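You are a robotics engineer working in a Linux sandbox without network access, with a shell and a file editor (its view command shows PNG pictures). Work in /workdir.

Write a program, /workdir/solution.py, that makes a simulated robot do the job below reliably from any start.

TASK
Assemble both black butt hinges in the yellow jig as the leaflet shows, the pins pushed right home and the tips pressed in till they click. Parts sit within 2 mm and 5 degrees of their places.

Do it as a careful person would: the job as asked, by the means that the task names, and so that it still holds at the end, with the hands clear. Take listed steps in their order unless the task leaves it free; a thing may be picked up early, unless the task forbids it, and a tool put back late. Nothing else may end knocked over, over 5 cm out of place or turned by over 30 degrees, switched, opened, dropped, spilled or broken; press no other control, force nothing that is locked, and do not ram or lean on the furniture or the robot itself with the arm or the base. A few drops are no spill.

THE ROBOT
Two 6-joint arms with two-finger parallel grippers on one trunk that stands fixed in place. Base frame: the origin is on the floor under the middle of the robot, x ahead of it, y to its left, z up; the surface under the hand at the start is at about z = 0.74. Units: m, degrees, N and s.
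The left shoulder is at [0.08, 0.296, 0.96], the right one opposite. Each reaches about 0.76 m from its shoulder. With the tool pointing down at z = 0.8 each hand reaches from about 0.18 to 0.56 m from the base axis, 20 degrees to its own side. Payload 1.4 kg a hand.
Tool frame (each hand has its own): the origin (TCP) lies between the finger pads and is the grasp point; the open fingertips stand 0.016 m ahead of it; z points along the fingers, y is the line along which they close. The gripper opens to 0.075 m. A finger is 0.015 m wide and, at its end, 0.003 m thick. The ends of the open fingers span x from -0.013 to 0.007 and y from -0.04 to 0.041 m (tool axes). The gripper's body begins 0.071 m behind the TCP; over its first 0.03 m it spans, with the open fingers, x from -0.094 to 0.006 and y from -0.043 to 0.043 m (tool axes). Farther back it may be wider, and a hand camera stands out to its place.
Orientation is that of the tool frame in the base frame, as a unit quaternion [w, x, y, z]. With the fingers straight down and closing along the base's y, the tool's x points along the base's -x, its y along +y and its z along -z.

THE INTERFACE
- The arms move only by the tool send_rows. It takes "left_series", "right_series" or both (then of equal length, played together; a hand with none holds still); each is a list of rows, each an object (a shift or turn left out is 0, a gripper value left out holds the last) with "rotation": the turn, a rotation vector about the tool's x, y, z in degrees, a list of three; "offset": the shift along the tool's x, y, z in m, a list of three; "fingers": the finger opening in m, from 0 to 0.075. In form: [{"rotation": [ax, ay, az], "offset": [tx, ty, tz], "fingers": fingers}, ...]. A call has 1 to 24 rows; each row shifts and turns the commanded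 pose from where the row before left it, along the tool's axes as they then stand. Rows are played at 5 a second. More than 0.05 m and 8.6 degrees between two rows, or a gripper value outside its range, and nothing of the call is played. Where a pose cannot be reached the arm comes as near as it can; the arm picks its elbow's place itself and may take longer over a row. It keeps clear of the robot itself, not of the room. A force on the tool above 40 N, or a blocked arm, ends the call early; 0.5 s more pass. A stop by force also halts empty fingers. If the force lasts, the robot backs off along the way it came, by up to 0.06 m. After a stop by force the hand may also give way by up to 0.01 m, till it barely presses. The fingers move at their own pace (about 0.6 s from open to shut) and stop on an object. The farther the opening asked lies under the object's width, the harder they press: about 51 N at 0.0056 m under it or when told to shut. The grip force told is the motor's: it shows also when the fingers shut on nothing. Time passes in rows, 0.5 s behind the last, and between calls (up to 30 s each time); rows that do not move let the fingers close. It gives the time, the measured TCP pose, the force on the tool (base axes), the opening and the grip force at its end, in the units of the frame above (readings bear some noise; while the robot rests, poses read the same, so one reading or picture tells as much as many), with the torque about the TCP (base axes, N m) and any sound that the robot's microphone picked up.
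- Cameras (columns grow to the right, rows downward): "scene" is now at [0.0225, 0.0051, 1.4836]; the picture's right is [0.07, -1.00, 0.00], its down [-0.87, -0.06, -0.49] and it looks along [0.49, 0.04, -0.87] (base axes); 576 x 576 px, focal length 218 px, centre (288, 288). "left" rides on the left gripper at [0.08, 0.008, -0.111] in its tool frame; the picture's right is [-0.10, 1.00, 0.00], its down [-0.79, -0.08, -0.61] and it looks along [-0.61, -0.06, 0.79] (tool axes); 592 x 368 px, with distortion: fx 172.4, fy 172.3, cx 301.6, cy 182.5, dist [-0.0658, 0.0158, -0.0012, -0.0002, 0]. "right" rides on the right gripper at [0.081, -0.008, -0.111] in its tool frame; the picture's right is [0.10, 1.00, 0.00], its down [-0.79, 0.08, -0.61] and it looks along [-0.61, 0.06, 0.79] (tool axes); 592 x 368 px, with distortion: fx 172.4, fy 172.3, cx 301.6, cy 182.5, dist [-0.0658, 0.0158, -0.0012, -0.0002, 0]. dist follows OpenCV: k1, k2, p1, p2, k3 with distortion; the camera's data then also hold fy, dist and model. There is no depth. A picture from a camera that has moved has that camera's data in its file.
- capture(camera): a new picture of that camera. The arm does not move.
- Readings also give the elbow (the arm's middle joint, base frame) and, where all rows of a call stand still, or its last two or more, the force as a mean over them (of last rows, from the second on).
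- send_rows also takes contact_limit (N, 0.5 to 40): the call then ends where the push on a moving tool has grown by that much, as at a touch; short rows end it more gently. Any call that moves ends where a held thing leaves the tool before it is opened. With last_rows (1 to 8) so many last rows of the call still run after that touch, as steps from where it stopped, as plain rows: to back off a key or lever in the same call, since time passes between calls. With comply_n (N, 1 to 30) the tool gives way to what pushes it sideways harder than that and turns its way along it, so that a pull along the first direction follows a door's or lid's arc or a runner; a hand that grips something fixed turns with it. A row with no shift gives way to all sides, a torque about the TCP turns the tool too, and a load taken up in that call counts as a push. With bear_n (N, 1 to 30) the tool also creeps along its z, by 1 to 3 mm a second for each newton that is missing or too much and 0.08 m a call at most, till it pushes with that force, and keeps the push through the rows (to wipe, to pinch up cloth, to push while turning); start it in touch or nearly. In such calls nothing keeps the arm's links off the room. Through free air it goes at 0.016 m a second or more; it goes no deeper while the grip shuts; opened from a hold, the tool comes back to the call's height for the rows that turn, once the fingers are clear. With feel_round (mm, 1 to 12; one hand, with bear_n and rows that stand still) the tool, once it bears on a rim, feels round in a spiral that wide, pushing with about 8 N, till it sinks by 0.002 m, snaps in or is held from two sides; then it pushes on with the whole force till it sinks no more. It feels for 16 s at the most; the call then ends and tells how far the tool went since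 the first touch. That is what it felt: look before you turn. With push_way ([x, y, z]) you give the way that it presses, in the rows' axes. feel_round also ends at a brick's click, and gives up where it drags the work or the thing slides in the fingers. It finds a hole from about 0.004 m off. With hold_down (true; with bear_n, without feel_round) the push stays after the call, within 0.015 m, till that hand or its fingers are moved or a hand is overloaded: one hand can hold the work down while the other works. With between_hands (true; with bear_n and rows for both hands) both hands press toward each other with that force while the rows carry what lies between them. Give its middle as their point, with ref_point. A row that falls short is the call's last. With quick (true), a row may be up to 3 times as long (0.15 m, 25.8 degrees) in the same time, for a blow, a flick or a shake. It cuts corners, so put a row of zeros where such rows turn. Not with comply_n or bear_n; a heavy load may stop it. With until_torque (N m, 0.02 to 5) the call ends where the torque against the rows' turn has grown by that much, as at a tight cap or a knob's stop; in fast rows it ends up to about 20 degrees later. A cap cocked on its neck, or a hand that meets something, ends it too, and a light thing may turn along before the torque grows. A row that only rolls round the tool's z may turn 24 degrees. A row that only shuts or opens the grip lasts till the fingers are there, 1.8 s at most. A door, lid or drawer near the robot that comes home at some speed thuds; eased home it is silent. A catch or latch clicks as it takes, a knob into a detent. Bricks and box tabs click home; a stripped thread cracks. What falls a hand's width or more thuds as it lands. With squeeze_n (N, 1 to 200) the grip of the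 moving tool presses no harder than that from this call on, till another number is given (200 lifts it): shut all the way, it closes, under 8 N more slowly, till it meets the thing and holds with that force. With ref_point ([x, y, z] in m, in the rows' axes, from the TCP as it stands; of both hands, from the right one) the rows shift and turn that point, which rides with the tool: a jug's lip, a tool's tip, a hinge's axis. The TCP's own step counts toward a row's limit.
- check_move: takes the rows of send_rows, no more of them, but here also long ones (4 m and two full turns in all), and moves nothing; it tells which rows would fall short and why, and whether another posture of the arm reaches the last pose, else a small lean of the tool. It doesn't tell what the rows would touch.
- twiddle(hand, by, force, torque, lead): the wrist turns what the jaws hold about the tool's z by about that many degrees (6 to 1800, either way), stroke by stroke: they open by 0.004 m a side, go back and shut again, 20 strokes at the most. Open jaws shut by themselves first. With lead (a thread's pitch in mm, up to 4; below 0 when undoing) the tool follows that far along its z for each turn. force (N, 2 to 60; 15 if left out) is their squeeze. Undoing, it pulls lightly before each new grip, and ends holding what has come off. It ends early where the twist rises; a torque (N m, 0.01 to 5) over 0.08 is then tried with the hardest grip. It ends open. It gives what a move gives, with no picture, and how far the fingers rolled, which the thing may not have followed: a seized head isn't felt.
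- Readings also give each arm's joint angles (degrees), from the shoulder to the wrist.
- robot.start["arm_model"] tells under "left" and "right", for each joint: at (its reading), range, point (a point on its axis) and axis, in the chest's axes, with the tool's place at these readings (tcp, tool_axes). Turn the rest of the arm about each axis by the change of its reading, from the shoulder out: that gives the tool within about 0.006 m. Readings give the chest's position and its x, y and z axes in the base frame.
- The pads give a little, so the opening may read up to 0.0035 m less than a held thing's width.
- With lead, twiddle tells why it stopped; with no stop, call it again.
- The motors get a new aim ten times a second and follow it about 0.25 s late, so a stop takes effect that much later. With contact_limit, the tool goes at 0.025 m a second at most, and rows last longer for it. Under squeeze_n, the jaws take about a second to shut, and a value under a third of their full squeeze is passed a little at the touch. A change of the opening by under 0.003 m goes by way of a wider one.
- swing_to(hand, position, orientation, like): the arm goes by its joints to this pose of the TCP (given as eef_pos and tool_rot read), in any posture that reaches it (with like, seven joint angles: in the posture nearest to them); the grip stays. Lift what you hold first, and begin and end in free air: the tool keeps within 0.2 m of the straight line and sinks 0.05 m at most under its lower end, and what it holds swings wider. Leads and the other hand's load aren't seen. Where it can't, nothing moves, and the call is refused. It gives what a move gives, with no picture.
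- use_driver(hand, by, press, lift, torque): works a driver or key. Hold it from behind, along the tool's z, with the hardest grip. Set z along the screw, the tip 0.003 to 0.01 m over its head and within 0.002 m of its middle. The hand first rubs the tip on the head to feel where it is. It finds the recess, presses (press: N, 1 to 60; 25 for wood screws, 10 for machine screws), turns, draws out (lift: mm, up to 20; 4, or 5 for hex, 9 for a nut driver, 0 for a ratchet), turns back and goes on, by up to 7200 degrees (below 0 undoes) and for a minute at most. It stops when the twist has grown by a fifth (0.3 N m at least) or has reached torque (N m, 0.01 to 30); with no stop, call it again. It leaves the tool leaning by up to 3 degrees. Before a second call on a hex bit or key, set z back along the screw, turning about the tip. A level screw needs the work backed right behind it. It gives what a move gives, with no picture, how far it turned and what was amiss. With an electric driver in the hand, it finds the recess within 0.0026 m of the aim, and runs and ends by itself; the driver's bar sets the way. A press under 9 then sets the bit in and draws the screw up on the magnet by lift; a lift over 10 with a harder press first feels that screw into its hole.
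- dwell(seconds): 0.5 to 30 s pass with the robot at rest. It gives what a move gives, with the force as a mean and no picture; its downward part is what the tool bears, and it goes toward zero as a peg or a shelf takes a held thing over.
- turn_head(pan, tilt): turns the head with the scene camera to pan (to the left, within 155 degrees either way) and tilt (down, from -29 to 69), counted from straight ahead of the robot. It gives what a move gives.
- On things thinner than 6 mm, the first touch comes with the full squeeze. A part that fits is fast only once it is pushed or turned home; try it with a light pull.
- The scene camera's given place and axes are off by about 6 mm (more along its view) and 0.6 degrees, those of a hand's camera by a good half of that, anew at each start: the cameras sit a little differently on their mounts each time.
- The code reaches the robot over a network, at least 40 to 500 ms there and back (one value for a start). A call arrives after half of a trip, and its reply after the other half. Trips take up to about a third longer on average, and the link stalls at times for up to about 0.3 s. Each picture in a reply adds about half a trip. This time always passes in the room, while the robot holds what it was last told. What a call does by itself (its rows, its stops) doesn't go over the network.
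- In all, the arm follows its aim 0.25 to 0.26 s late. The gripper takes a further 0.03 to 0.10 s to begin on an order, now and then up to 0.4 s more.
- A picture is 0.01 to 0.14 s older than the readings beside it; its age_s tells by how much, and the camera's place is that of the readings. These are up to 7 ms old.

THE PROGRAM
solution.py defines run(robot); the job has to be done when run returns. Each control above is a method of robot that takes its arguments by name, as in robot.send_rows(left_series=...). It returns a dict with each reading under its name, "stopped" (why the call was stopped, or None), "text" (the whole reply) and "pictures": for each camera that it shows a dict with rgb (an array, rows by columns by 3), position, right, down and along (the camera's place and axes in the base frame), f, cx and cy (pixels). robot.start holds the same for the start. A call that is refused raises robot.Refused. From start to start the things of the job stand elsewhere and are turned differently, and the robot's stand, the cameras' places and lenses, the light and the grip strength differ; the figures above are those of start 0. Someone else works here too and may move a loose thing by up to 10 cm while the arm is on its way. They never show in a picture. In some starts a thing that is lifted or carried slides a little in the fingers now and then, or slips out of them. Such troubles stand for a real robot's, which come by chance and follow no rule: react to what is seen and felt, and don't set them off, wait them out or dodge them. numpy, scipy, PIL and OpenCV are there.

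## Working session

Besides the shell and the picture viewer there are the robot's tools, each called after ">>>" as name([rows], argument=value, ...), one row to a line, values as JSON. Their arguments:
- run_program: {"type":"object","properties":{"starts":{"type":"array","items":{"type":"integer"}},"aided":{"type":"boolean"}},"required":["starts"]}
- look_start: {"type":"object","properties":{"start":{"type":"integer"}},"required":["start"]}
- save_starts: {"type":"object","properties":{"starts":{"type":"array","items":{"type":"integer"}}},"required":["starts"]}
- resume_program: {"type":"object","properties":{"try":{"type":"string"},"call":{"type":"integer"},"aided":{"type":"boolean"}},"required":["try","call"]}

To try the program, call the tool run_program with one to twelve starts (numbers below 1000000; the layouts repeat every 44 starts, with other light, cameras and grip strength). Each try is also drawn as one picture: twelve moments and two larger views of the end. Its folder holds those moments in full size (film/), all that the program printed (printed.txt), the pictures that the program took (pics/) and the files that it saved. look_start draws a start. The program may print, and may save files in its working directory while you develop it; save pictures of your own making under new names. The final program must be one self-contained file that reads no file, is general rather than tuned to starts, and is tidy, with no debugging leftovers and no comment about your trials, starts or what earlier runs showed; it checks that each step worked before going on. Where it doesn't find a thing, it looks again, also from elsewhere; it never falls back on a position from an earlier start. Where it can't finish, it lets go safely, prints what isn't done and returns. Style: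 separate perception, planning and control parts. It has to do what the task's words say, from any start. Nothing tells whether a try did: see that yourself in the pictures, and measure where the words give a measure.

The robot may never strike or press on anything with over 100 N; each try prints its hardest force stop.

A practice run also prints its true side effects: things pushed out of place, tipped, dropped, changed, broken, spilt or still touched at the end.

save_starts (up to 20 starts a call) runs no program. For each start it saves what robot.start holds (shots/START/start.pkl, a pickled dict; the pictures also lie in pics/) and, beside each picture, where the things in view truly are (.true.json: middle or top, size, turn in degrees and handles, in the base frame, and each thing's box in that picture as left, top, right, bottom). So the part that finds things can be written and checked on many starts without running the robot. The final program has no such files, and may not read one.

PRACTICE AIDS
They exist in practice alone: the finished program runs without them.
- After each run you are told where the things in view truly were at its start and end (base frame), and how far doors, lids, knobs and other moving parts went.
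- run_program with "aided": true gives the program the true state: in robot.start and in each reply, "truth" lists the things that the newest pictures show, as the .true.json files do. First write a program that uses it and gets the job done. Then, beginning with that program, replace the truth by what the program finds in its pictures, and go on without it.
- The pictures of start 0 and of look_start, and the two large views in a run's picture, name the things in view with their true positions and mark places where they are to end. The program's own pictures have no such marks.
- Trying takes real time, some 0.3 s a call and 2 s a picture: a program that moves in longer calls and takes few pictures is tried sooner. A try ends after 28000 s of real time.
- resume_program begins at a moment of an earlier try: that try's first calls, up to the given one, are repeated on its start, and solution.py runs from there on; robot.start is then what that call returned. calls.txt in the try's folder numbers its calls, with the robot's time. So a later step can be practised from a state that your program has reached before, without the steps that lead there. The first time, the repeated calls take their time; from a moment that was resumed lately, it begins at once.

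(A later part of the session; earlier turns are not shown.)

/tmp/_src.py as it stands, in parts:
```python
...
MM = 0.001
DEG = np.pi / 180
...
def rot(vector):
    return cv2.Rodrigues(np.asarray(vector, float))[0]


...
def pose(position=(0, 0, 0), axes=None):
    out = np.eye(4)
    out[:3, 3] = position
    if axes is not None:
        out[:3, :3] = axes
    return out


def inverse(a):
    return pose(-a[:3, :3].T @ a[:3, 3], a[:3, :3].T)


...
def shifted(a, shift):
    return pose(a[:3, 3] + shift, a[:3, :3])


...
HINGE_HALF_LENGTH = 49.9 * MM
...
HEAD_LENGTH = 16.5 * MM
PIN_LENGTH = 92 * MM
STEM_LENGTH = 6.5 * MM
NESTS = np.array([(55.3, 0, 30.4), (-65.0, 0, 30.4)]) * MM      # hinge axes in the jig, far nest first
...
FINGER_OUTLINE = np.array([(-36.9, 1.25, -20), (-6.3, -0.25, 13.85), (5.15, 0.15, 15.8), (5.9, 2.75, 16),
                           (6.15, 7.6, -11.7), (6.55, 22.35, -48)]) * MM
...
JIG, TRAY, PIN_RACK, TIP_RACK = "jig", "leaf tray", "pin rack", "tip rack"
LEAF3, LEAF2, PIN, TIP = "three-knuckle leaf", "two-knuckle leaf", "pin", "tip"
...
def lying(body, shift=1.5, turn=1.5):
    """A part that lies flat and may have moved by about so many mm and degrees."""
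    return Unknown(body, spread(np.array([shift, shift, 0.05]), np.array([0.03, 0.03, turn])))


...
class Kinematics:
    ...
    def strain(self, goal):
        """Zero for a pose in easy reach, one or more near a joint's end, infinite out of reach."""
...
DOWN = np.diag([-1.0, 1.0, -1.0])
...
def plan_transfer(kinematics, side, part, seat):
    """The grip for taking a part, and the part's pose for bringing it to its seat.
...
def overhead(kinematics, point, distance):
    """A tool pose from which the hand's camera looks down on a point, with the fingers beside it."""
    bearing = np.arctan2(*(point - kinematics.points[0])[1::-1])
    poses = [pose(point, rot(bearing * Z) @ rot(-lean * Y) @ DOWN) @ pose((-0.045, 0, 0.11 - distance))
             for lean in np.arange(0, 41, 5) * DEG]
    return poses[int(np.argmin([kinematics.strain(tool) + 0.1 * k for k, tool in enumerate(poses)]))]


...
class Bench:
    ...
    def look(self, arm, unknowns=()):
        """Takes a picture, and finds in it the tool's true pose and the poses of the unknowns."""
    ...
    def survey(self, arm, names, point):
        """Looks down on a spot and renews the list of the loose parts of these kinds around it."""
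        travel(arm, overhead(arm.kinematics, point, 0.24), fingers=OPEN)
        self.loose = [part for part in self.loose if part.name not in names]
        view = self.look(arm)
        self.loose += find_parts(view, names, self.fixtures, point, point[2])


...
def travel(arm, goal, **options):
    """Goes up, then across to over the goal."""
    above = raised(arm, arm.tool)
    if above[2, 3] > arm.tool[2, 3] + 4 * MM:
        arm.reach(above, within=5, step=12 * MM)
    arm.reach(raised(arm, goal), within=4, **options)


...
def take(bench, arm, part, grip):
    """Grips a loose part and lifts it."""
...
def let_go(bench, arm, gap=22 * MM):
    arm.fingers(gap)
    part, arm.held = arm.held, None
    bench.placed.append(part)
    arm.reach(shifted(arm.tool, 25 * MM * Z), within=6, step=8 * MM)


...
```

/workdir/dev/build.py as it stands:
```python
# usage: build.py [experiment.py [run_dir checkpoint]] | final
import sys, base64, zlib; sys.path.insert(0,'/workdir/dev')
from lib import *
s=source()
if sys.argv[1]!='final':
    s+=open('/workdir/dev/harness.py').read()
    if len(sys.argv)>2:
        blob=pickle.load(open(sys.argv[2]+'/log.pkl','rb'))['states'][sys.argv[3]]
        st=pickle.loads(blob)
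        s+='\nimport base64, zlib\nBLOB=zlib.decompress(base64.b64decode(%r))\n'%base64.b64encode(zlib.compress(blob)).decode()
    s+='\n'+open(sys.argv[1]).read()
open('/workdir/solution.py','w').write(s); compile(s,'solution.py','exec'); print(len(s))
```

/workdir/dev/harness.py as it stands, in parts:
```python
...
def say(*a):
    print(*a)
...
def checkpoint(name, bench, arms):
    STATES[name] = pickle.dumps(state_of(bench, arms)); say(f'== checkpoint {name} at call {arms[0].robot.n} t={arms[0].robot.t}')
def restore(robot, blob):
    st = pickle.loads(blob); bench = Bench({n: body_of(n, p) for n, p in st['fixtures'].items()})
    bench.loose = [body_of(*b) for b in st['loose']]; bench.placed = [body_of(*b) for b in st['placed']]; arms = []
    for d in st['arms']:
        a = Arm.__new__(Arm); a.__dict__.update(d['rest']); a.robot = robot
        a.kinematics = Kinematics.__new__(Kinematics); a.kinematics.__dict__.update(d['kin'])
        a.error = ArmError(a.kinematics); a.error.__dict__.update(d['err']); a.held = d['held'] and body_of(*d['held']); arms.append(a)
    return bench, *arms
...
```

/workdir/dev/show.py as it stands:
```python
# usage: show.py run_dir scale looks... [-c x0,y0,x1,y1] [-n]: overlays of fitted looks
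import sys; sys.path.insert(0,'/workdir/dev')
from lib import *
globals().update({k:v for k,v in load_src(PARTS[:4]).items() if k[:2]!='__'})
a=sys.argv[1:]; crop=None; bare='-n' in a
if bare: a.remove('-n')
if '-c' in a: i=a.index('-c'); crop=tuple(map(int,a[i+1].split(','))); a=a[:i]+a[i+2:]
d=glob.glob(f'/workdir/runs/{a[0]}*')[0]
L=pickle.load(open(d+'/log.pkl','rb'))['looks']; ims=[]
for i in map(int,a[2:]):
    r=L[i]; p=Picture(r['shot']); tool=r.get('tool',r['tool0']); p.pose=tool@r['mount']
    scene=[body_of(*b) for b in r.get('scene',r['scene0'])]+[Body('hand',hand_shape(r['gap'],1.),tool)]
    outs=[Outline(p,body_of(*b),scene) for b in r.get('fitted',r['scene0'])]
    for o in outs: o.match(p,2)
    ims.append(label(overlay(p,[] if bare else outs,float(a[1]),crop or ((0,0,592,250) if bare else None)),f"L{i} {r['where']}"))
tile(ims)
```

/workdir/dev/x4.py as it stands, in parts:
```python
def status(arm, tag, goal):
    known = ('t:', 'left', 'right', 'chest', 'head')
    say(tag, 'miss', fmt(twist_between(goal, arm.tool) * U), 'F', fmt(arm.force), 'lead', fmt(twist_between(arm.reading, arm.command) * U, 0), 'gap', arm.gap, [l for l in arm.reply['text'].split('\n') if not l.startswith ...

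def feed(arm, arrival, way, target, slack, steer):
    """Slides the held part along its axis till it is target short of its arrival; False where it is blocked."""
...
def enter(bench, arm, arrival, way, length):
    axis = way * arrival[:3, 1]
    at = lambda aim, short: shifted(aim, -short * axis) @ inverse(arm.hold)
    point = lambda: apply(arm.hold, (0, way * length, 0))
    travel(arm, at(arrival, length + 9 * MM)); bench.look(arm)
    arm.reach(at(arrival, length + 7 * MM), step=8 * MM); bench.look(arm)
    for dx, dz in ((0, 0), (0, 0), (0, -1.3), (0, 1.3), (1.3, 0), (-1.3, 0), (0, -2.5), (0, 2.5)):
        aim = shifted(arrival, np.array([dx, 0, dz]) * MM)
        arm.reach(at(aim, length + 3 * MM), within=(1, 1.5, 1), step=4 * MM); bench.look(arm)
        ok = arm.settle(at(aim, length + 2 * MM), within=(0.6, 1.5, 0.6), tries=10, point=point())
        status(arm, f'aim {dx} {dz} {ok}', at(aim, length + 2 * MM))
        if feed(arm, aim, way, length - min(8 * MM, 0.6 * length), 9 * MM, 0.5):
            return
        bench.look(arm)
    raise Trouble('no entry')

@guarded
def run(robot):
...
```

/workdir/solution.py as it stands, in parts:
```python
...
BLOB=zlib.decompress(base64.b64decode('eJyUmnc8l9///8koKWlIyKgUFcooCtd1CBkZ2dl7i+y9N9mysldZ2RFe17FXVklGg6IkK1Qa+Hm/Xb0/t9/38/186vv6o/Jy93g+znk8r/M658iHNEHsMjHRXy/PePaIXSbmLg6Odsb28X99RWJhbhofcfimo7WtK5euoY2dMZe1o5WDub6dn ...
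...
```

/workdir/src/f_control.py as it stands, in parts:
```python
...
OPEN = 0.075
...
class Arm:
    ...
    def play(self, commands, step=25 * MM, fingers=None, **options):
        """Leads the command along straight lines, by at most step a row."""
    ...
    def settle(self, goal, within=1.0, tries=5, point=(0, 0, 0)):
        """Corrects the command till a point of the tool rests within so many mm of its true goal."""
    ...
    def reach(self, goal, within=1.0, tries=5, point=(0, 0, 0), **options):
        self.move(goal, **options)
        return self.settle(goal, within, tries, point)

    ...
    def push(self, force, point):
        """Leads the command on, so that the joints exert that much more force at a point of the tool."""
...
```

```bash
cd /workdir; cut -c1-200 runs/014_start0/printed.txt | head -75
```

```text
L0 c5 survey r surprise[-1.2 -12.1 0.6 0.1 0.8 1.4] sup 0.90/93 0.1s
L1 c7 take r surprise[-0.2 -0.7 -0.4 0.5 0.5 0.4] sup 0.91/97 0.92/28 moved[0.2 -0.8 -0.0 -0.0 -0.0 0.5] 0.1s
L2 c10 take r surprise[-0.9 -0.3 -0.9 0.2 0.7 0.4] sup 0.98/80 0.92/15 moved[0.1 -0.2 -0.0 0.0 0.0 -0.0] 0.1s
L3 c15 take r surprise[1.2 -0.4 0.9 -0.1 -0.5 -0.3] sup 0.91/95 0.99/9 slid[-0.1 -0.3 -0.9 -0.2 -0.0 0.1] 0.1s
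L4 c18 enter r surprise[-4.6 -3.3 -0.7 -0.1 -0.0 -0.2] sup 0.63/175 0.79/9 slid[-0.0 -0.1 0.7 1.0 -0.0 0.1] injig[-5.1 -155.3 32.0 0.5 -3.8 0.1] 0.2s
L5 c20 enter r surprise[-0.1 -0.5 0.1 0.1 0.0 -0.2] sup 0.63/146 0.89/11 slid[0.0 -0.2 0.1 0.2 -0.0 -0.0] injig[0.1 -149.9 -0.3 0.5 -4.4 -0.4] 0.2s
L6 c22 enter r surprise[0.1 -0.3 -0.1 -0.2 -0.1 -0.1] sup 0.65/156 0.88/11 slid[0.0 -0.1 -0.1 -0.0 0.0 0.0] injig[1.0 -144.8 0.0 -0.2 -4.4 -0.3] 0.2s
aim 0 0 True miss [0.0 0.0 0.2 -0.1 -0.0 0.2] F [-1.6 -0.1 0.5] lead [1 2 -1 0 0 0] gap 0.0115 []
   short 91.3 lag 0.3 miss [0.1 -0.0 -0.3 0.0 0.1 0.2] F [0.2 -0.2 0.2] lead [1 2 -0 0 0 -0] gap 0.0115 []
   short 87.3 lag -0.6 miss [-0.0 -0.0 0.9 0.1 -0.1 0.3] F [-0.4 0.0 0.3] lead [1 1 -2 0 0 -0] gap 0.0115 []
   short 84.2 lag -0.8 miss [-1.0 -0.1 0.9 0.3 0.2 -0.2] F [-1.0 -0.9 0.0] lead [2 1 -2 -0 -0 0] gap 0.0115 []
   short 83.1 lag -0.2 miss [-0.7 -0.0 0.4 0.2 0.1 -0.1] F [-1.9 -0.9 0.4] lead [2 2 -2 -0 -0 0] gap 0.0115 []
L7 c29 run r surprise[0.0 -0.5 0.4 0.1 0.0 -0.1] sup 0.66/175 0.77/10 slid[-0.0 -0.0 0.2 0.3 -0.0 0.1] injig[-0.7 -133.6 1.1 0.6 -3.9 -0.1] 0.2s
   short 75.2 lag -1.4 miss [-0.1 -0.1 0.8 0.7 0.1 -0.0] F [-3.2 -1.4 -0.5] lead [1 1 -2 -0 -0 0] gap 0.0115 []
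   short 68.4 lag -1.2 miss [0.4 -0.1 1.4 0.6 0.0 0.1] F [0.3 -0.7 0.9] lead [1 1 -3 -0 -0 -0] gap 0.0115 []
   short 61.6 lag -1.0 miss [0.4 -0.1 1.6 0.6 -0.2 0.1] F [2.4 1.2 0.4] lead [1 1 -3 -1 0 -0] gap 0.0115 []
   short 52.8 lag -2.8 miss [0.7 -0.1 2.0 0.6 -0.2 0.2] F [3.1 0.6 -0.9] lead [1 -1 -4 -1 0 -0] gap 0.0115 []
   short 47.5 lag -1.1 miss [0.4 -0.1 1.5 0.4 0.3 0.0] F [-1.6 -0.9 0.4] lead [1 1 -4 -1 -0 -0] gap 0.0115 []
   short 40.5 lag -1.1 miss [0.2 -0.1 1.6 0.4 0.2 -0.0] F [-1.0 -1.0 1.0] lead [1 1 -4 -1 -0 -0] gap 0.0115 []
   short 32.5 lag -2.1 miss [1.4 -0.1 1.9 0.3 0.2 0.2] F [-1.5 -0.3 0.7] lead [0 -0 -5 -1 -0 -0] gap 0.0115 []
   short 24.2 lag -3.4 miss [1.2 -0.1 2.4 0.4 0.1 0.2] F [1.9 0.3 0.4] lead [0 -1 -6 -1 -0 -0] gap 0.0115 []
   short 17.5 lag -3.1 miss [1.1 -0.0 1.8 0.2 -0.0 0.0] F [-1.0 -0.2 1.0] lead [0 -1 -6 -1 -0 -0] gap 0.0115 []
   short 13.3 lag -0.3 miss [1.0 0.0 2.3 -0.1 0.2 -0.2] F [-2.1 -2.9 1.4] lead [0 2 -7 -1 -0 -0] gap 0.0115 []
   short 7.1 lag -1.7 miss [1.1 0.0 2.2 -0.1 0.1 -0.0] F [-2.1 -1.1 0.0] lead [0 0 -7 -1 -0 -0] gap 0.0115 []
True
L8 c41 run r surprise[-1.1 -1.2 -0.3 -0.1 -0.1 -0.1] sup 0.63/381 1.00/7 slid[-0.0 -0.5 0.1 1.1 -0.0 0.1] injig[0.0 -58.7 2.0 0.9 -4.0 -0.1] 0.2s
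   short 7.1 lag 1.3 miss [0.1 -0.2 1.6 0.8 0.2 -0.2] F [-1.4 -3.3 0.8] lead [0 2 -7 -1 -0 0] gap 0.0115 []
   short 6.7 lag 3.9 miss [0.0 -0.1 1.6 0.6 0.4 -0.4] F [-1.8 -1.8 2.1] lead [0 5 -7 -1 -1 0] gap 0.0115 []
   short 3.1 lag 3.2 miss [-0.3 -0.1 1.8 0.4 0.2 -0.4] F [-2.4 -3.8 0.7] lead [1 4 -8 -0 -1 0] gap 0.0115 []
   short 2.9 lag 6.0 miss [-0.1 -0.0 2.0 0.2 0.3 -0.2] F [-2.7 -2.4 1.0] lead [1 7 -8 -0 -1 0] gap 0.0115 []
   short 2.5 lag 8.7 miss [-0.0 0.0 2.0 -0.2 0.2 -0.4] F [-2.7 -3.2 1.3] lead [0 9 -9 -0 -1 1] gap 0.0115 []
   short 2.2 lag 11.3 miss [-0.3 0.2 1.8 -1.1 0.2 -0.6] F [-2.7 -4.8 2.7] lead [1 12 -9 1 -1 1] gap 0.0116 []
False
L9 c48 run r surprise[-0.1 -1.4 -0.1 -0.1 0.1 -0.1] sup 0.61/401 1.00/8 slid[0.0 -0.3 0.4 1.1 -0.0 0.1] injig[-0.3 -53.8 1.8 -0.1 -3.7 -0.6] 0.2s
F0 miss [-0.5 -1.7 2.1 0.1 0.4 -0.6] F [-2.0 -7.6 3.9] lead [2 37 -0 6 -2 3] gap 0.0116 []
F1 miss [-1.1 0.2 2.4 0.1 0.4 -0.5] F [-1.0 -10.6 3.4] lead [2 61 10 10 -4 6] gap 0.0116 []
L10 c51 run r surprise[0.4 -3.7 -0.8 -0.5 0.1 -0.3] sup 0.62/401 1.00/8 slid[0.0 -0.3 0.3 0.9 -0.0 0.1] injig[-0.7 -53.8 1.9 0.4 -3.5 -0.8] 0.2s
F2 miss [-0.9 -1.4 2.6 0.8 0.5 -0.8] F [-0.1 -12.9 4.7] lead [-0 86 20 15 -5 8] gap 0.0116 []
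F3 miss [-1.5 0.6 2.8 1.1 0.4 -0.6] F [-4.3 -19.3 3.2] lead [-3 109 33 19 -6 11] gap 0.0116 []
L11 c54 run r surprise[0.4 -4.3 -1.0 -0.6 0.1 -0.3] sup 0.61/402 1.00/8 slid[0.0 -0.2 0.2 0.6 -0.0 0.0] injig[-1.0 -53.8 2.0 1.1 -3.5 -0.9] 0.3s
back miss [-0.8 -7.9 0.4 0.4 0.6 -0.8] F [-4.2 -5.4 4.0] lead [1 12 -8 1 -1 1] gap 0.0116 []
L12 c56 run r surprise[-0.1 3.6 1.4 0.4 -0.3 0.1] sup 0.63/400 0.95/9 slid[0.0 -0.2 0.3 0.6 -0.0 0.0] injig[-0.9 -54.3 2.2 1.4 -3.7 -0.7] 0.2s
L13 c60 run r surprise[-2.0 4.1 -1.2 -0.1 -0.0 0.3] sup 0.60/420 0.93/21 moved[1.7 0.6 0.0 -0.0 0.0 -0.0] injig[0.8 -53.7 2.2 1.4 -3.7 -0.7] 0.2s
L14 c65 run r surprise[-2.5 -0.9 -0.4 -0.1 -0.2 -0.2] sup 0.58/417 0.60/24 moved[-1.5 1.4 0.0 0.0 -0.0 -0.0] injig[-0.7 -52.3 2.2 1.4 -3.7 -0.7] 0.2s
== checkpoint home at call 66 t=146.7
L15 c68 survey l surprise[-1.3 -5.4 -0.1 -0.2 -0.7 0.1] sup 0.98/148 0.1s
three-knuckle leaf [160.6 121.7 24.5] 1.7
two-knuckle leaf [112.7 122.2 24.5] 1.5
pin [103.0 -608.3 24.3] 0.3
tip [-3.3 -38.5 23.3] 0.0
L16 c70 take l surprise[2.3 -0.0 0.1 -0.0 -0.6 0.6] sup 0.94/121 1.00/13 moved[3.1 3.4 -0.0 0.0 0.0 1.5] 0.1s
L17 c72 take l surprise[0.8 0.2 -0.4 0.4 -0.4 0.0] sup 0.95/138 0.95/13 moved[-0.1 0.7 -0.0 -0.0 -0.0 0.2] 0.1s
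L18 c79 take l surprise[0.4 1.2 -0.1 0.0 -0.1 0.3] sup 0.93/140 1.00/7 slid[0.1 -0.6 0.6 0.6 0.0 0.0] 0.1s
L19 c81 enter l surprise[2.1 4.3 0.1 -0.1 -0.4 -0.6] sup 0.70/326 1.00/7 slid[-0.0 0.0 -0.1 0.1 -0.0 -0.0] injig[1.8 70.2 33.2 -0.1 -0.6 -0.9] 0.2s
L20 c88 enter l surprise[0.5 0.5 -0.4 -0.0 -0.1 0.1] sup 0.75/337 0.95/6 slid[0.0 -0.5 0.5 0.8 -0.0 0.0] injig[-1.2 63.8 -1.4 1.3 0.3 -0.2] 0.2s
L21 c93 enter l surprise[-0.1 0.1 -0.5 0.0 -0.0 0.0] sup 0.75/356 0.89/7 slid[0.0 0.3 0.0 -0.8 -0.0 0.0] injig[0.1 59.3 0.3 -0.6 -0.1 -0.0] 0.2s
aim 0 0 True miss [0.1 1.0 0.1 -0.6 -0.1 -0.1] F [1.7 -0.3 -0.7] lead [-1 -1 2 -1 -0 0] gap 0.0116 []
   short 8.0 lag 1.6 miss [-0.2 0.1 0.3 -0.7 -0.1 0.1] F [-0.3 0.4 0.4] lead [-0 -2 1 -0 0 -0] gap 0.0116 []
   short 6.8 lag 3.4 miss [-1.0 0.0 -0.0 -0.1 0.2 0.0] F [-3.8 1.9 0.8] lead [1 -4 2 -1 -0 -0] gap 0.0116 []
   short 5.7 lag 5.3 miss [-1.2 -0.0 0.5 0.0 0.3 0.1] F [-0.8 2.1 0.3] lead [1 -6 1 -1 -0 -0] gap 0.0116 []
   short 5.0 lag 7.6 miss [-0.9 -0.1 0.4 0.3 0.8 0.4] F [-2.3 2.0 1.9] lead [2 -8 1 -1 -1 -1] gap 0.0116 []
   short 4.3 lag 10.0 miss [-0.8 -0.1 1.1 0.6 0.7 0.5] F [-0.6 4.3 2.0] lead [2 -10 1 -1 -1 -1] gap 0.0116 []
L22 c99 enter l surprise[0.1 1.5 -0.3 0.1 0.0 0.1] sup 0.72/372 0.89/7 slid[0.0 0.2 0.1 -0.7 -0.0 0.0] injig[-0.7 55.9 0.7 0.0 0.8 0.6] 0.2s
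L23 c105 enter l surprise[-1.0 -2.3 0.6 -0.1 -0.1 -0.4] sup 0.75/366 0.89/7 slid[0.0 0.1 0.1 -0.4 0.0 0.0] injig[-0.5 56.1 0.8 -0.9 -0.5 -0.7] 0.3s
aim 0 0 False miss [-0.5 1.9 -3.0 0.6 0.2 -0.1] F [-0.1 -0.2 -0.3] lead [-0 1 0 -0 -0 0] gap 0.0116 []
   short 8.4 lag 0.9 miss [0.7 -0.1 -3.4 0.4 -0.1 0.3] F [0.3 -0.9 0.5] lead [-1 0 2 -0 0 -0] gap 0.0116 []
   short 7.0 lag 2.5 miss [-0.1 -0.1 -3.7 0.4 0.0 0.2] F [-0.7 -0.4 0.2] lead [-1 -1 4 -0 0 -0] gap 0.0116 []
   short 6.2 lag 4.7 miss [-1.1 -0.1 -0.9 0.4 0.5 -0.1] F [-1.4 0.5 -0.7] lead [0 -3 3 -0 -0 0] gap 0.0116 []
   short 5.2 lag 6.7 miss [-0.2 -0.1 0.7 0.6 0.5 0.1] F [-1.9 1.7 -0.9] lead [0 -5 2 -1 -1 -0] gap 0.0116 []
   short 4.8 lag 9.3 miss [0.2 -0.1 1.2 0.7 0.3 0.2] F [2.8 0.5 0.4] lead [-0 -7 1 -1 -1 -0] gap 0.0116 []
L24 c121 enter l surprise[0.1 1.2 -0.9 0.0 0.1 0.2] sup 0.74/375 1.00/7 slid[0.1 0.1 0.2 -0.5 -0.0 0.0] injig[0.4 56.0 0.4 0.2 0.3 0.5] 0.2s
L25 c128 enter l surprise[-0.5 -1.7 0.5 -0.0 -0.1 -0.2] sup 0.72/370 1.00/7 slid[0.0 0.1 0.1 -0.4 0.0 0.0] injig[0.5 56.2 0.5 -1.0 -0.2 -0.3] 0.2s
aim 0 -1.3 False miss [0.8 0.4 0.9 0.0 -0.2 -0.0] F [-1.0 0.7 2.9] lead [-8 7 -13 1 2 0] gap 0.0116 []
   short 7.8 lag 1.9 miss [0.3 -0.0 0.8 0.0 -0.2 -0.0] F [-1.6 1.3 4.0] lead [-8 5 -13 1 2 0] gap 0.0116 []
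   short 6.9 lag 4.0 miss [-0.1 0.0 0.8 -0.0 -0.1 0.0] F [-2.0 -0.1 4.0] lead [-7 3 -13 1 2 0] gap 0.0116 []
```

View /workdir/runs/014_start0/film.png

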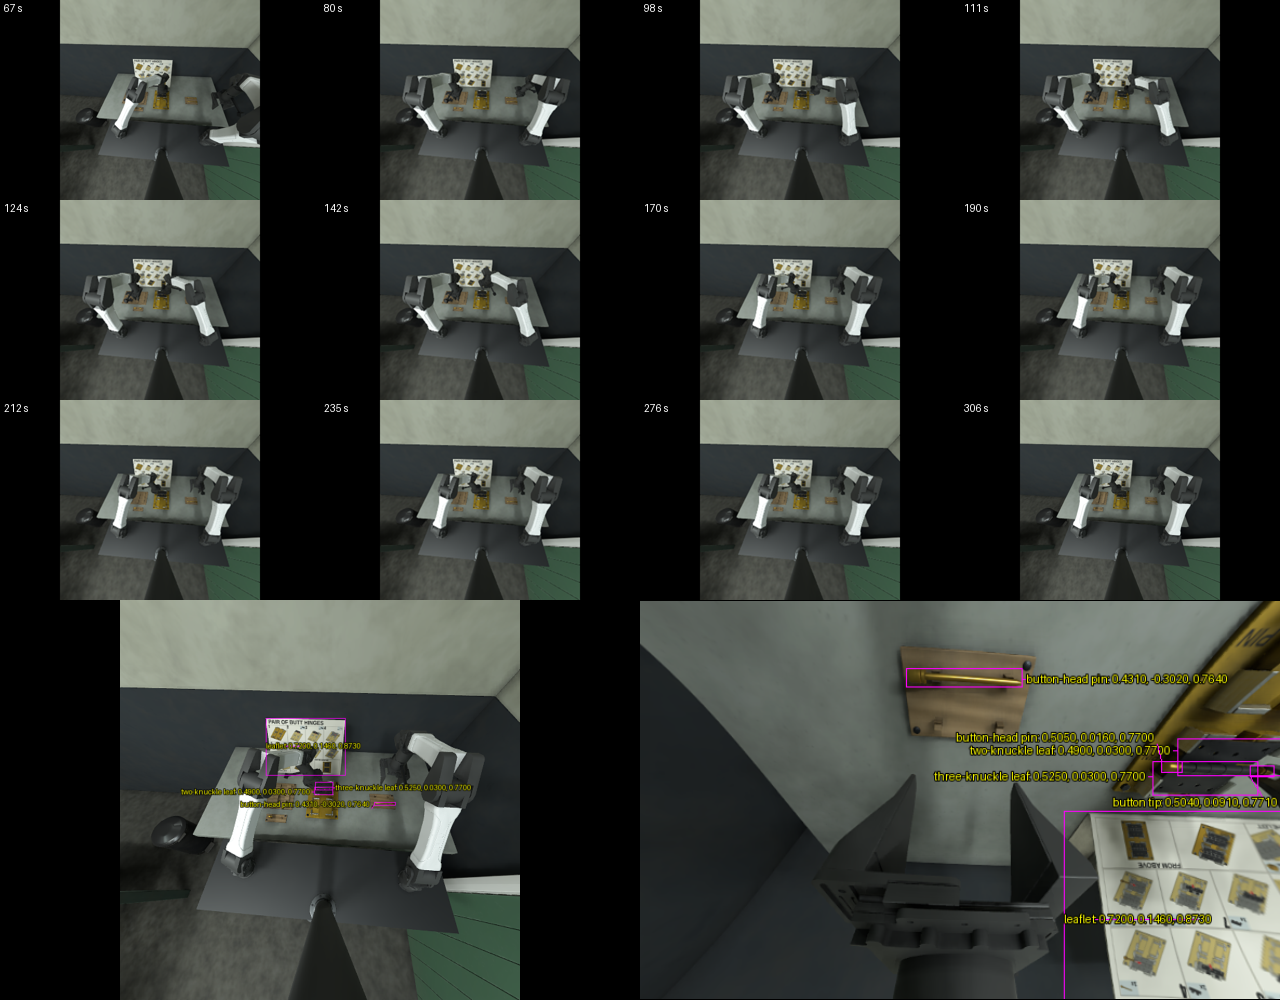

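```bash
cd /workdir; python3 - <<'E'
import json,glob
seen=set()
for f in sorted(glob.glob('shots/*/pics/*.true.json'))[:30]:
    d=json.load(open(f))
    for t in (d if isinstance(d,list) else d.get('things',d)):
        n=t['name'] if isinstance(t,dict) else t
        if n not in seen: seen.add(n); print(t)
E
python3 dev/show.py 014 5 9 13 14 18 22 36 -c 250,130,350,250 -n
```

```text
{'name': 'three-knuckle leaf', 'centre': [0.497, 0.397, 0.764], 'size': [0.013, 0.052, 0.1], 'yaw': 8.0, 'tilt': 90, 'foot_top_z': [0.758, 0.771], 'box': [368, 174, 400, 192]}
{'name': 'two-knuckle leaf', 'centre': [0.414, 0.397, 0.764], 'size': [0.013, 0.042, 0.1], 'yaw': 179.0, 'tilt': 90, 'foot_top_z': [0.758, 0.771], 'box': [354, 140, 406, 165]}
{'name': 'button-head pin', 'centre': [0.431, -0.302, 0.764], 'size': [0.013, 0.013, 0.109], 'yaw': 10.0, 'tilt': 90, 'foot_top_z': [0.758, 0.771], 'box': [75, 189, 114, 196]}
{'name': 'button tip', 'centre': [0.315, 0.296, 0.763], 'size': [0.013, 0.013, 0.023], 'yaw': 90.0, 'tilt': 90, 'foot_top_z': [0.757, 0.77], 'box': [322, 105, 336, 114]}
{'name': 'leaflet', 'centre': [0.72, 0.146, 0.873], 'size': [0.42, 0.193, 0.265], 'yaw': -89.0, 'tilt': 0, 'foot_top_z': [0.74, 1.005], 'box': [199, 216, 376, 347]}
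```

View /tmp/a.png

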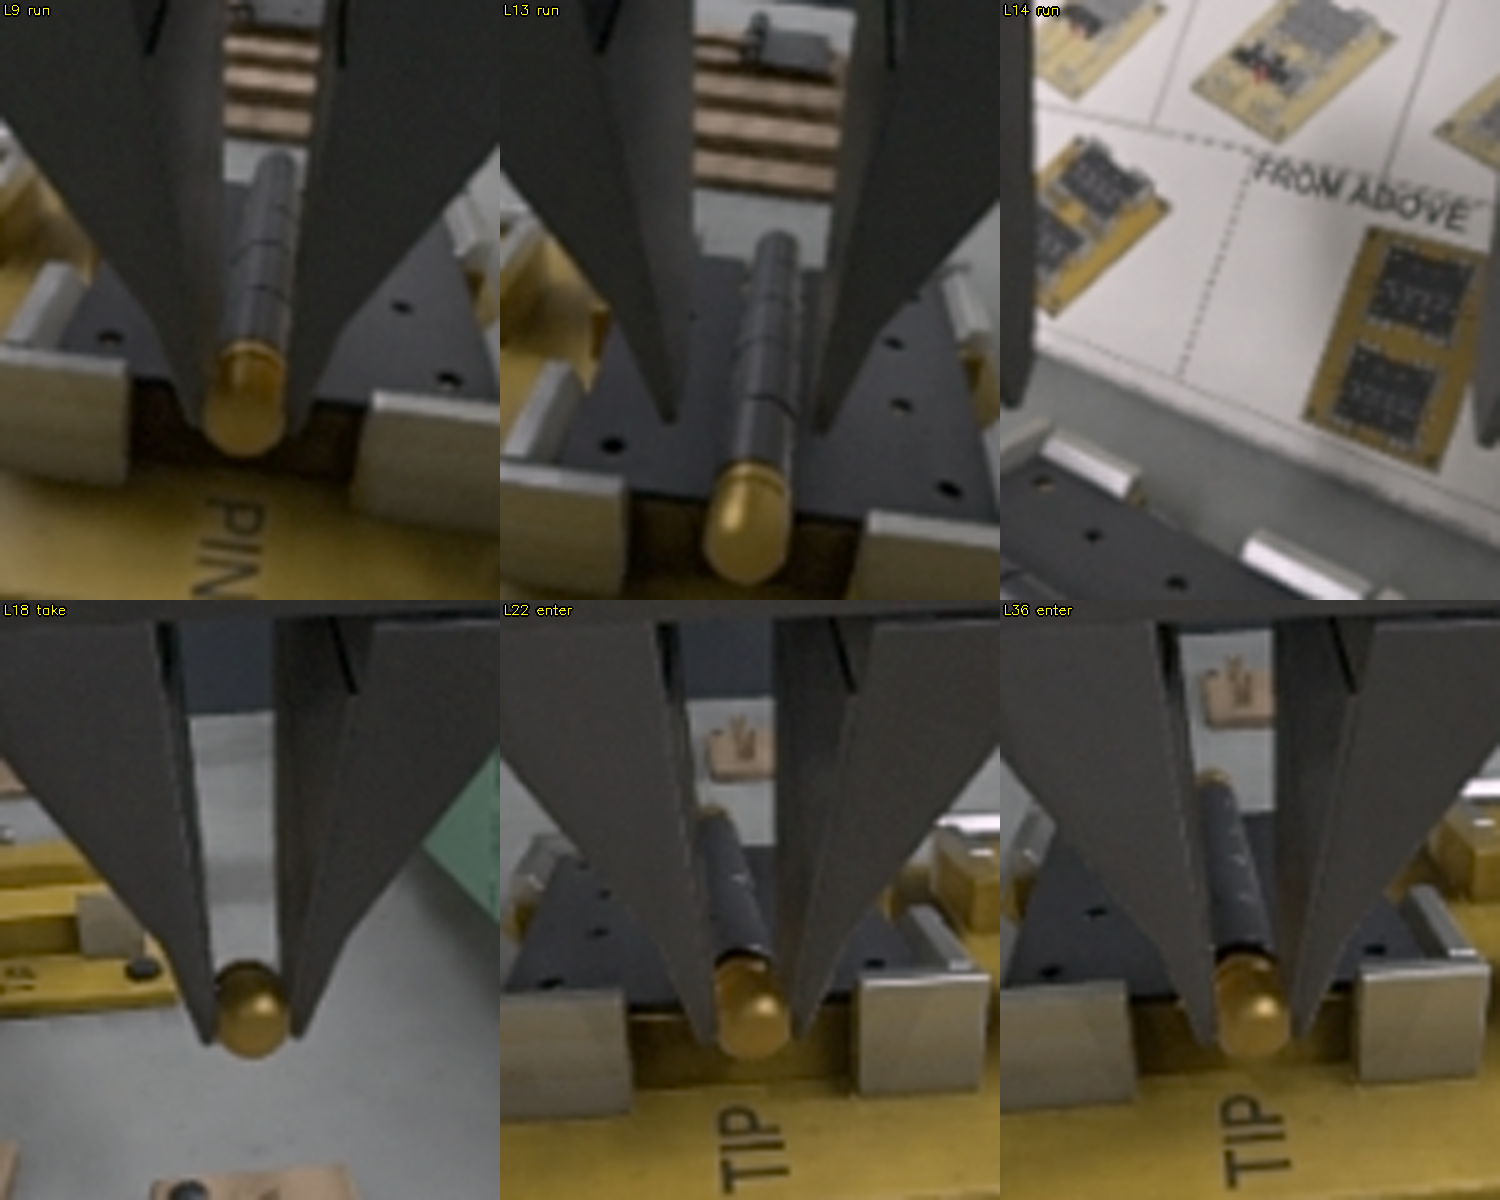

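```bash
cd /workdir; python3 dev/show.py 014 7 14 -c 240,40,450,150 -n; cp /tmp/a.png /tmp/b.png; python3 dev/show.py 014 7 14 -c 240,40,450,150; python3 -c "
import cv2,numpy as np
cv2.imwrite('/tmp/a.png',np.vstack([cv2.imread('/tmp/b.png'),cv2.imread('/tmp/a.png')]))"
```

```text
(no output)
```

View /tmp/a.png

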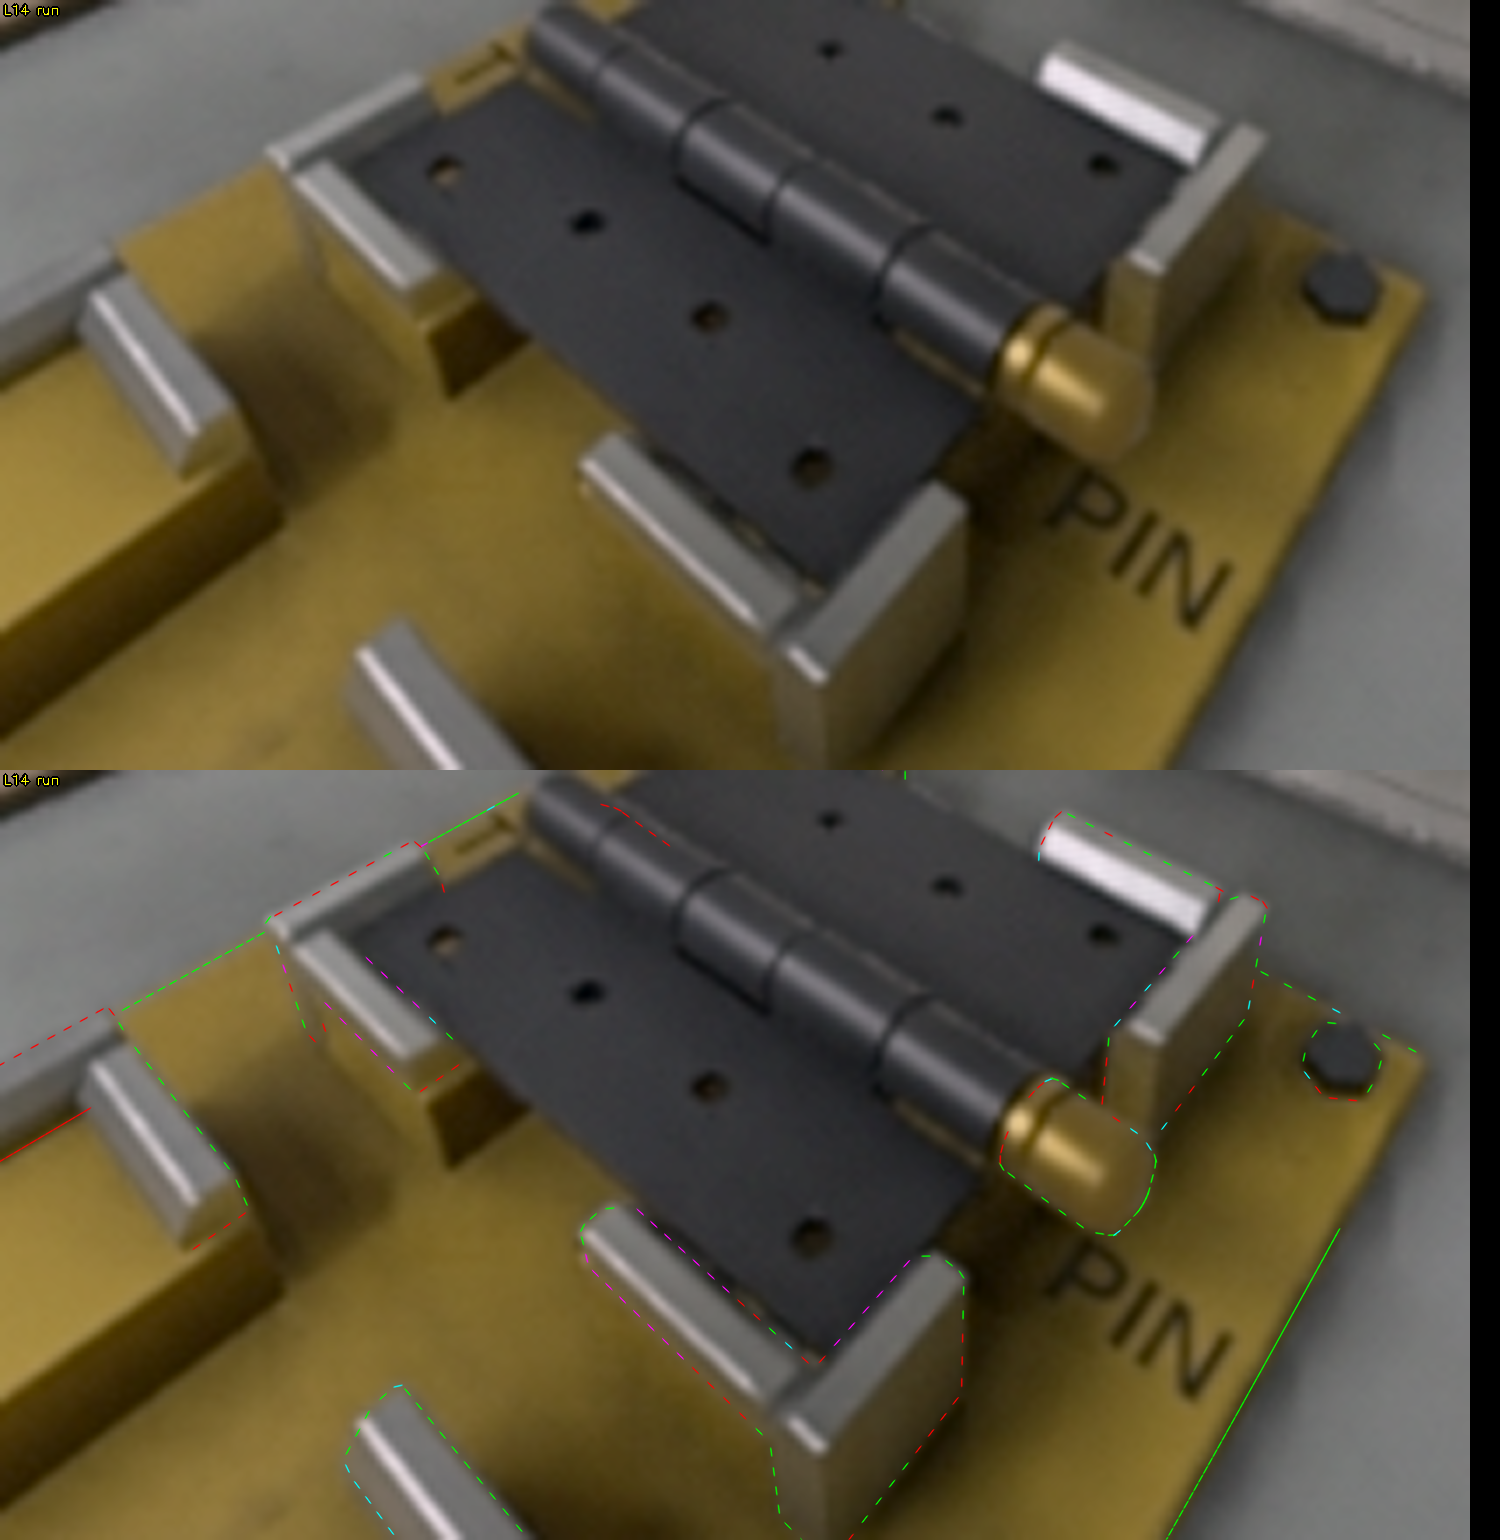

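```bash
cd /workdir; python3 - <<'E'
import sys; sys.path.insert(0,'dev')
from lib import *
L=pickle.load(open('runs/007_start34/log.pkl','rb'))
print(type(L), len(L)); 
x=L[0] if isinstance(L,list) else L
print(x.keys() if isinstance(x,dict) else [type(y) for y in x])
E
ls runs/007_start34/pics | head -50; ls dev/old; sed -n 1,60p dev/geo.py
```

```text
<class 'list'> 66
[<class 'str'>, <class 'dict'>]
000_left.json
000_left.png
000_right.json
000_right.png
000_scene.json
000_scene.png
003_left.json
003_left.png
005_left.json
005_left.png
008_left.json
008_left.png
010_left.json
010_left.png
012_left.json
012_left.png
014_left.json
014_left.png
017_left.json
017_left.png
019_left.json
019_left.png
021_left.json
021_left.png
023_left.json
023_left.png
026_left.json
026_left.png
028_left.json
028_left.png
030_left.json
030_left.png
032_left.json
032_left.png
035_left.json
035_left.png
037_left.json
037_left.png
039_left.json
039_left.png
042_left.json
042_left.png
045_left.json
045_left.png
047_left.json
047_left.png
049_left.json
049_left.png
051_left.json
051_left.png
c_vision.py
d_kin.py
# parametric models + joint fit (dev only)
import sys; sys.path.insert(0,'/workdir/dev')
from lib import *
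g=load_src(['a_base','b_shapes','c_vision']); globals().update({k:v for k,v in g.items() if not k.startswith('__')})
def build(fn,p): return [Solid(c*MM,paint) for c,paint in fn(p)]
def jig(p):
    out=[(box((-p['bx'],p['bx']),(-p['by'],p['by']),(0,p['bz'])),YELLOW)]
    for sx in (-1,1):
        for sy in (-1,1):
            out.append((stud(sx*p['boltx'],sy*p['bolty'],p['boltr'],(p['bz'],p['bz']+p['bolth']),6,p['boltph']*DEG),BLACK))
    for n in (-1,1):
        c=n*p['pitch']/2+p['off']
        for sy in (-1,1):
            out.append((box((c-p['half']-p['padx'],c+p['half']+p['padx']),(sy*p['ch'],sy*p['pady']),(p['bz'],p['pz'])),YELLOW))
            pz=p['pz']; prof=[(0,pz),(0,pz+p['wh']-p['chz']),(p['chx'],pz+p['wh']),(p['wt']-p['och'],pz+p['wh']),(p['wt'],pz+p['wh']-p['och']),(p['wt'],pz)]
            for sx,L in ((1,p['lfar']),(-1,p['lnear'])):
                out.append((np.array([(c+sx*(p['half']+d),sy*y,z) for d,z in prof for y in (p['bw0'],p['bw1'])]),STEEL))
                prof2=[(0,p['bz']),(0,pz+p['swh']-p['schz']),(p['schx'],pz+p['swh']),(p['swt']-p['och'],pz+p['swh']),(p['swt'],pz+p['swh']-p['och']),(p['swt'],p['bz'])]
                out.append((np.array([(c+sx*x,sy*(p['side']+d),z) for d,z in prof2 for x in (p['half']+p['sw0']-L,p['half']+p['sw0'])]),STEEL))
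    return out
JIG=dict(bx=118.6,by=85,bz=6,pz=22,boltx=107.6,bolty=75,boltr=6,bolth=4,boltph=0,pitch=119,off=0,half=42,padx=6,ch=17,pady=50,wh=7,chz=4,chx=3,wt=6.5,swh=7,schz=4,schx=3,swt=6.5,och=0.7,lfar=33,lnear=23,bw0=19,bw1=50,side=50.5,sw0=6.5)
def fingers(gap):
    out=[]
    for s in (-1,1):
        out.append(Solid(np.array([(x,s*(gap*500+y),z) for x,y,z in [(9,-4,19),(9,7,19),(-8,-4,19),(-8,7,19),(9,-4,-30),(9,17,-30),(9,-4,-65),(9,32,-65),(-50,-4,-35),(-50,22,-35),(-90,-4,-65),(-90,32,-65)]])*MM,HIDDEN))
    out.append(Solid(box((-100,12),(-60,60),(-200,-58))*MM,HIDDEN))
    return out
MOUNT={}
for h,s in (('left',1),('right',-1)):
    ax=Rotation.from_matrix(np.column_stack([[-.097*s,.995,0],[-.787,-.077*s,-.612],[-.609,-.0595*s,.791]])).as_matrix()
    MOUNT[h]=pose((.0803,.0078*s,-.1106),ax)
class View:
    def __init__(s,r,name=''):
        s.hand=list(r['pictures'])[0]; s.pic=Picture(r['pictures'][s.hand]); s.read=s.pic.pose.copy(); s.name=name; s.r=r
        s.gap=r.get(s.hand+'_finger_gap',0.075); s.fs=fingers(s.gap)
    def tool(s): return s.pic.pose@inverse(MOUNT[s.hand])
    def hand_body(s): return Body('hand',s.fs,s.tool())
def cam_fit(v,bodies,reaches=(10,10,8,6,4,3,2,2),extra=[]):
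    p0=v.tool()
    for reach in reaches:
        outs=[Outline(v.pic,b,bodies+extra+[v.hand_body()]) for b in bodies]
        for o in outs: o.match(v.pic,reach)
        for it in range(4):
            T=v.tool()
            J=-np.concatenate([o.gradient(v.pic,T[:3,3]) for o in outs]); r=np.concatenate([o.misses(v.pic) for o in outs])
            w=np.concatenate([o.weight*o.clear for o in outs])/(1+(r/(0.3*reach))**2)/(0.3*reach)**2
            P=np.diag(1/np.array([.005]*3+[2*DEG]*3)**2)
            d=np.linalg.solve(J.T@(J*w[:,None])+P,J.T@(w*r)+P@twist_between(T,p0))
            v.pic.pose=twisted(T,d)@MOUNT[v.hand]
    v.outs=outs; return outs
def search(v,bodies,span=(5,5,6),step=1.25,extra=[]):
    # coarse search over turns about the tcp + image shifts
    T0=v.tool(); outs=[Outline(v.pic,b,bodies+extra+[v.hand_body()]) for b in bodies]; outs=[o for o in outs if len(o.points)]
    R=24
    resp=np.concatenate([np.clip(o.response(v.pic,R)[1],0,0.5)*o.weight[:,None] for o in outs]).astype(np.float32)
    J=-np.concatenate([o.gradient(v.pic,T0[:3,3]) for o in outs])
    rng=np.random.default_rng(0); mean=np.zeros(6); sd=np.array([.007]*3+[3*DEG]*3); C=np.diag(sd**2)
    for blur in (6,4,3,2,1.5):
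        rb=cv2.GaussianBlur(resp,(0,0),sigmaX=blur,sigmaY=0.01)
        S=rng.multivariate_normal(mean,C,3000); idx=np.clip(((S@J.T+R)*2+.5).astype(int),0,resp.shape[1]-1)
```

```bash
cd /workdir; python3 - <<'E'
s=open('dev/x4.py').read()
head=s[:s.index('@guarded')]
head=head.replace("length - min(8 * MM, 0.6 * length), 9 * MM, 0.5):","length - min(8 * MM, 0.6 * length), 9 * MM, 0.5) or length < 10 * MM:")
open('dev/x5.py','w').write(head+'''
def square_on(arm, point, distance=0.15):
    poses = [pose(point, rot(-lean * Y) @ DOWN) @ pose((-0.055, -arm.mount[1, 3], 0.11 - distance)) for lean in np.arange(0, 41, 5) * DEG]
    return poses[int(np.argmin([arm.kinematics.strain(tool) + 0.1 * k for k, tool in enumerate(poses)]))]

def pusher(side, lean, slant, depth):
    axes = rot(-side * slant * X) @ rot(-side * np.pi / 2 * Z) @ DOWN
    a, b = FINGER_OUTLINE[:2] * [1, 0, 1] @ axes.T
    touch = b + (a - b) * depth / (a - b)[2]
    return pose(axes=rot(-lean * Y)) @ pose(side * HEAD_LENGTH * Y - touch, axes), axes.T @ touch

def edge_push(bench, arm, part, seat, steps):
    grip, point = pusher(arm.side, 4 * DEG, 30 * DEG, 6 * MM)
    axis = -arm.side * seat[:3, 1]
    goal = seat @ grip
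    travel(arm, shifted(goal, -13 * MM * axis), fingers=3 * MM); bench.look(arm)
    arm.reach(shifted(goal, -12 * MM * axis), step=8 * MM); bench.look(arm)
    arm.settle(shifted(goal, -9 * MM * axis), within=(0.8, 2, 1.5))
    for k in range(4):
        arm.play([shifted(arm.command, 3 * MM * axis)], step=3 * MM); status(arm, 'near', goal)
    bench.look(arm)
    home = arm.command
    for f in range(steps):
        arm.push(4 * axis, point); status(arm, f'F{f}', goal)
        if f % 3 == 2: bench.look(arm)
    arm.play([home], step=8 * MM); status(arm, f'back', goal)
    bench.look(arm)
    arm.reach(shifted(goal, -10 * MM * axis), within=4)

@guarded
def run(robot):
    bench, left, arm = restore(robot, BLOB)
    jig = bench.fixtures[JIG].pose
    for b in bench.placed: b.pose = jig @ pose(NESTS[0])
    travel(left, overhead(left.kinematics, bench.fixtures[TIP_RACK].pose[:3, 3], 0.24))
    bench.survey(arm, (PIN,), bench.fixtures[PIN_RACK].pose[:3, 3] + 24 * MM * Z)
    seat = jig @ pose(NESTS[0] - HINGE_HALF_LENGTH * Y)
    part = min((p for p in bench.loose if p.name == PIN), key=lambda part: np.linalg.norm(part.pose[:3, 3] - seat[:3, 3]))
    grip, arrival = plan_transfer(arm.kinematics, arm.side, part, seat)
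    take(bench, arm, part, grip)
    enter(bench, arm, arrival, 1, PIN_LENGTH)
    bench.look(arm)
    say(feed(arm, arrival, 1, 7 * MM, 21 * MM, 0.2)); bench.look(arm)
    pin = arm.held
    let_go(bench, arm)
    pin.pose = shifted(seat, -7 * MM * Y)
    travel(arm, square_on(arm, seat[:3, 3]), fingers=OPEN)
    bench.look(arm, [lying(pin, 2, 0.1)])
    edge_push(bench, arm, pin, seat, 7)
    pin.pose = seat
    travel(arm, square_on(arm, seat[:3, 3]), fingers=OPEN)
    bench.look(arm, [lying(pin, 2, 0.1)])
    travel(arm, overhead(arm.kinematics, bench.fixtures[PIN_RACK].pose[:3, 3], 0.24))
    checkpoint('home', bench, (left, arm))
    arm = left
    bench.survey(arm, (TIP,), bench.fixtures[TIP_RACK].pose[:3, 3] + 23 * MM * Z)
    seat = jig @ pose(NESTS[0] + HINGE_HALF_LENGTH * Y)
    part = min((p for p in bench.loose if p.name == TIP), key=lambda part: np.linalg.norm(part.pose[:3, 3] - seat[:3, 3]))
    grip, arrival = plan_transfer(arm.kinematics, arm.side, part, seat)
    take(bench, arm, part, grip)
    enter(bench, arm, arrival, -1, STEM_LENGTH)
    bench.look(arm)
    home = arm.command
    for f in range(6):
        arm.push(-4 * jig[:3, 1], arm.hold[:3, 3]); status(arm, f'F{f}', arrival @ inverse(arm.hold))
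        if f % 2: bench.look(arm)
    arm.play([home], step=8 * MM); status(arm, f'back', arrival @ inverse(arm.hold))
    bench.look(arm)
    tip = arm.held
    let_go(bench, arm)
    tip.pose = shifted(seat, 2 * MM * Y)
    travel(arm, square_on(arm, seat[:3, 3]), fingers=OPEN)
    bench.look(arm, [lying(tip, 2, 0.1)])
    edge_push(bench, arm, tip, seat, 8)
    tip.pose = seat
    travel(arm, square_on(arm, seat[:3, 3]), fingers=OPEN)
    bench.look(arm, [lying(tip, 2, 0.1)])
''')
E
python3 dev/build.py dev/x5.py runs/010_start0 leaves
```

```text
152821
```

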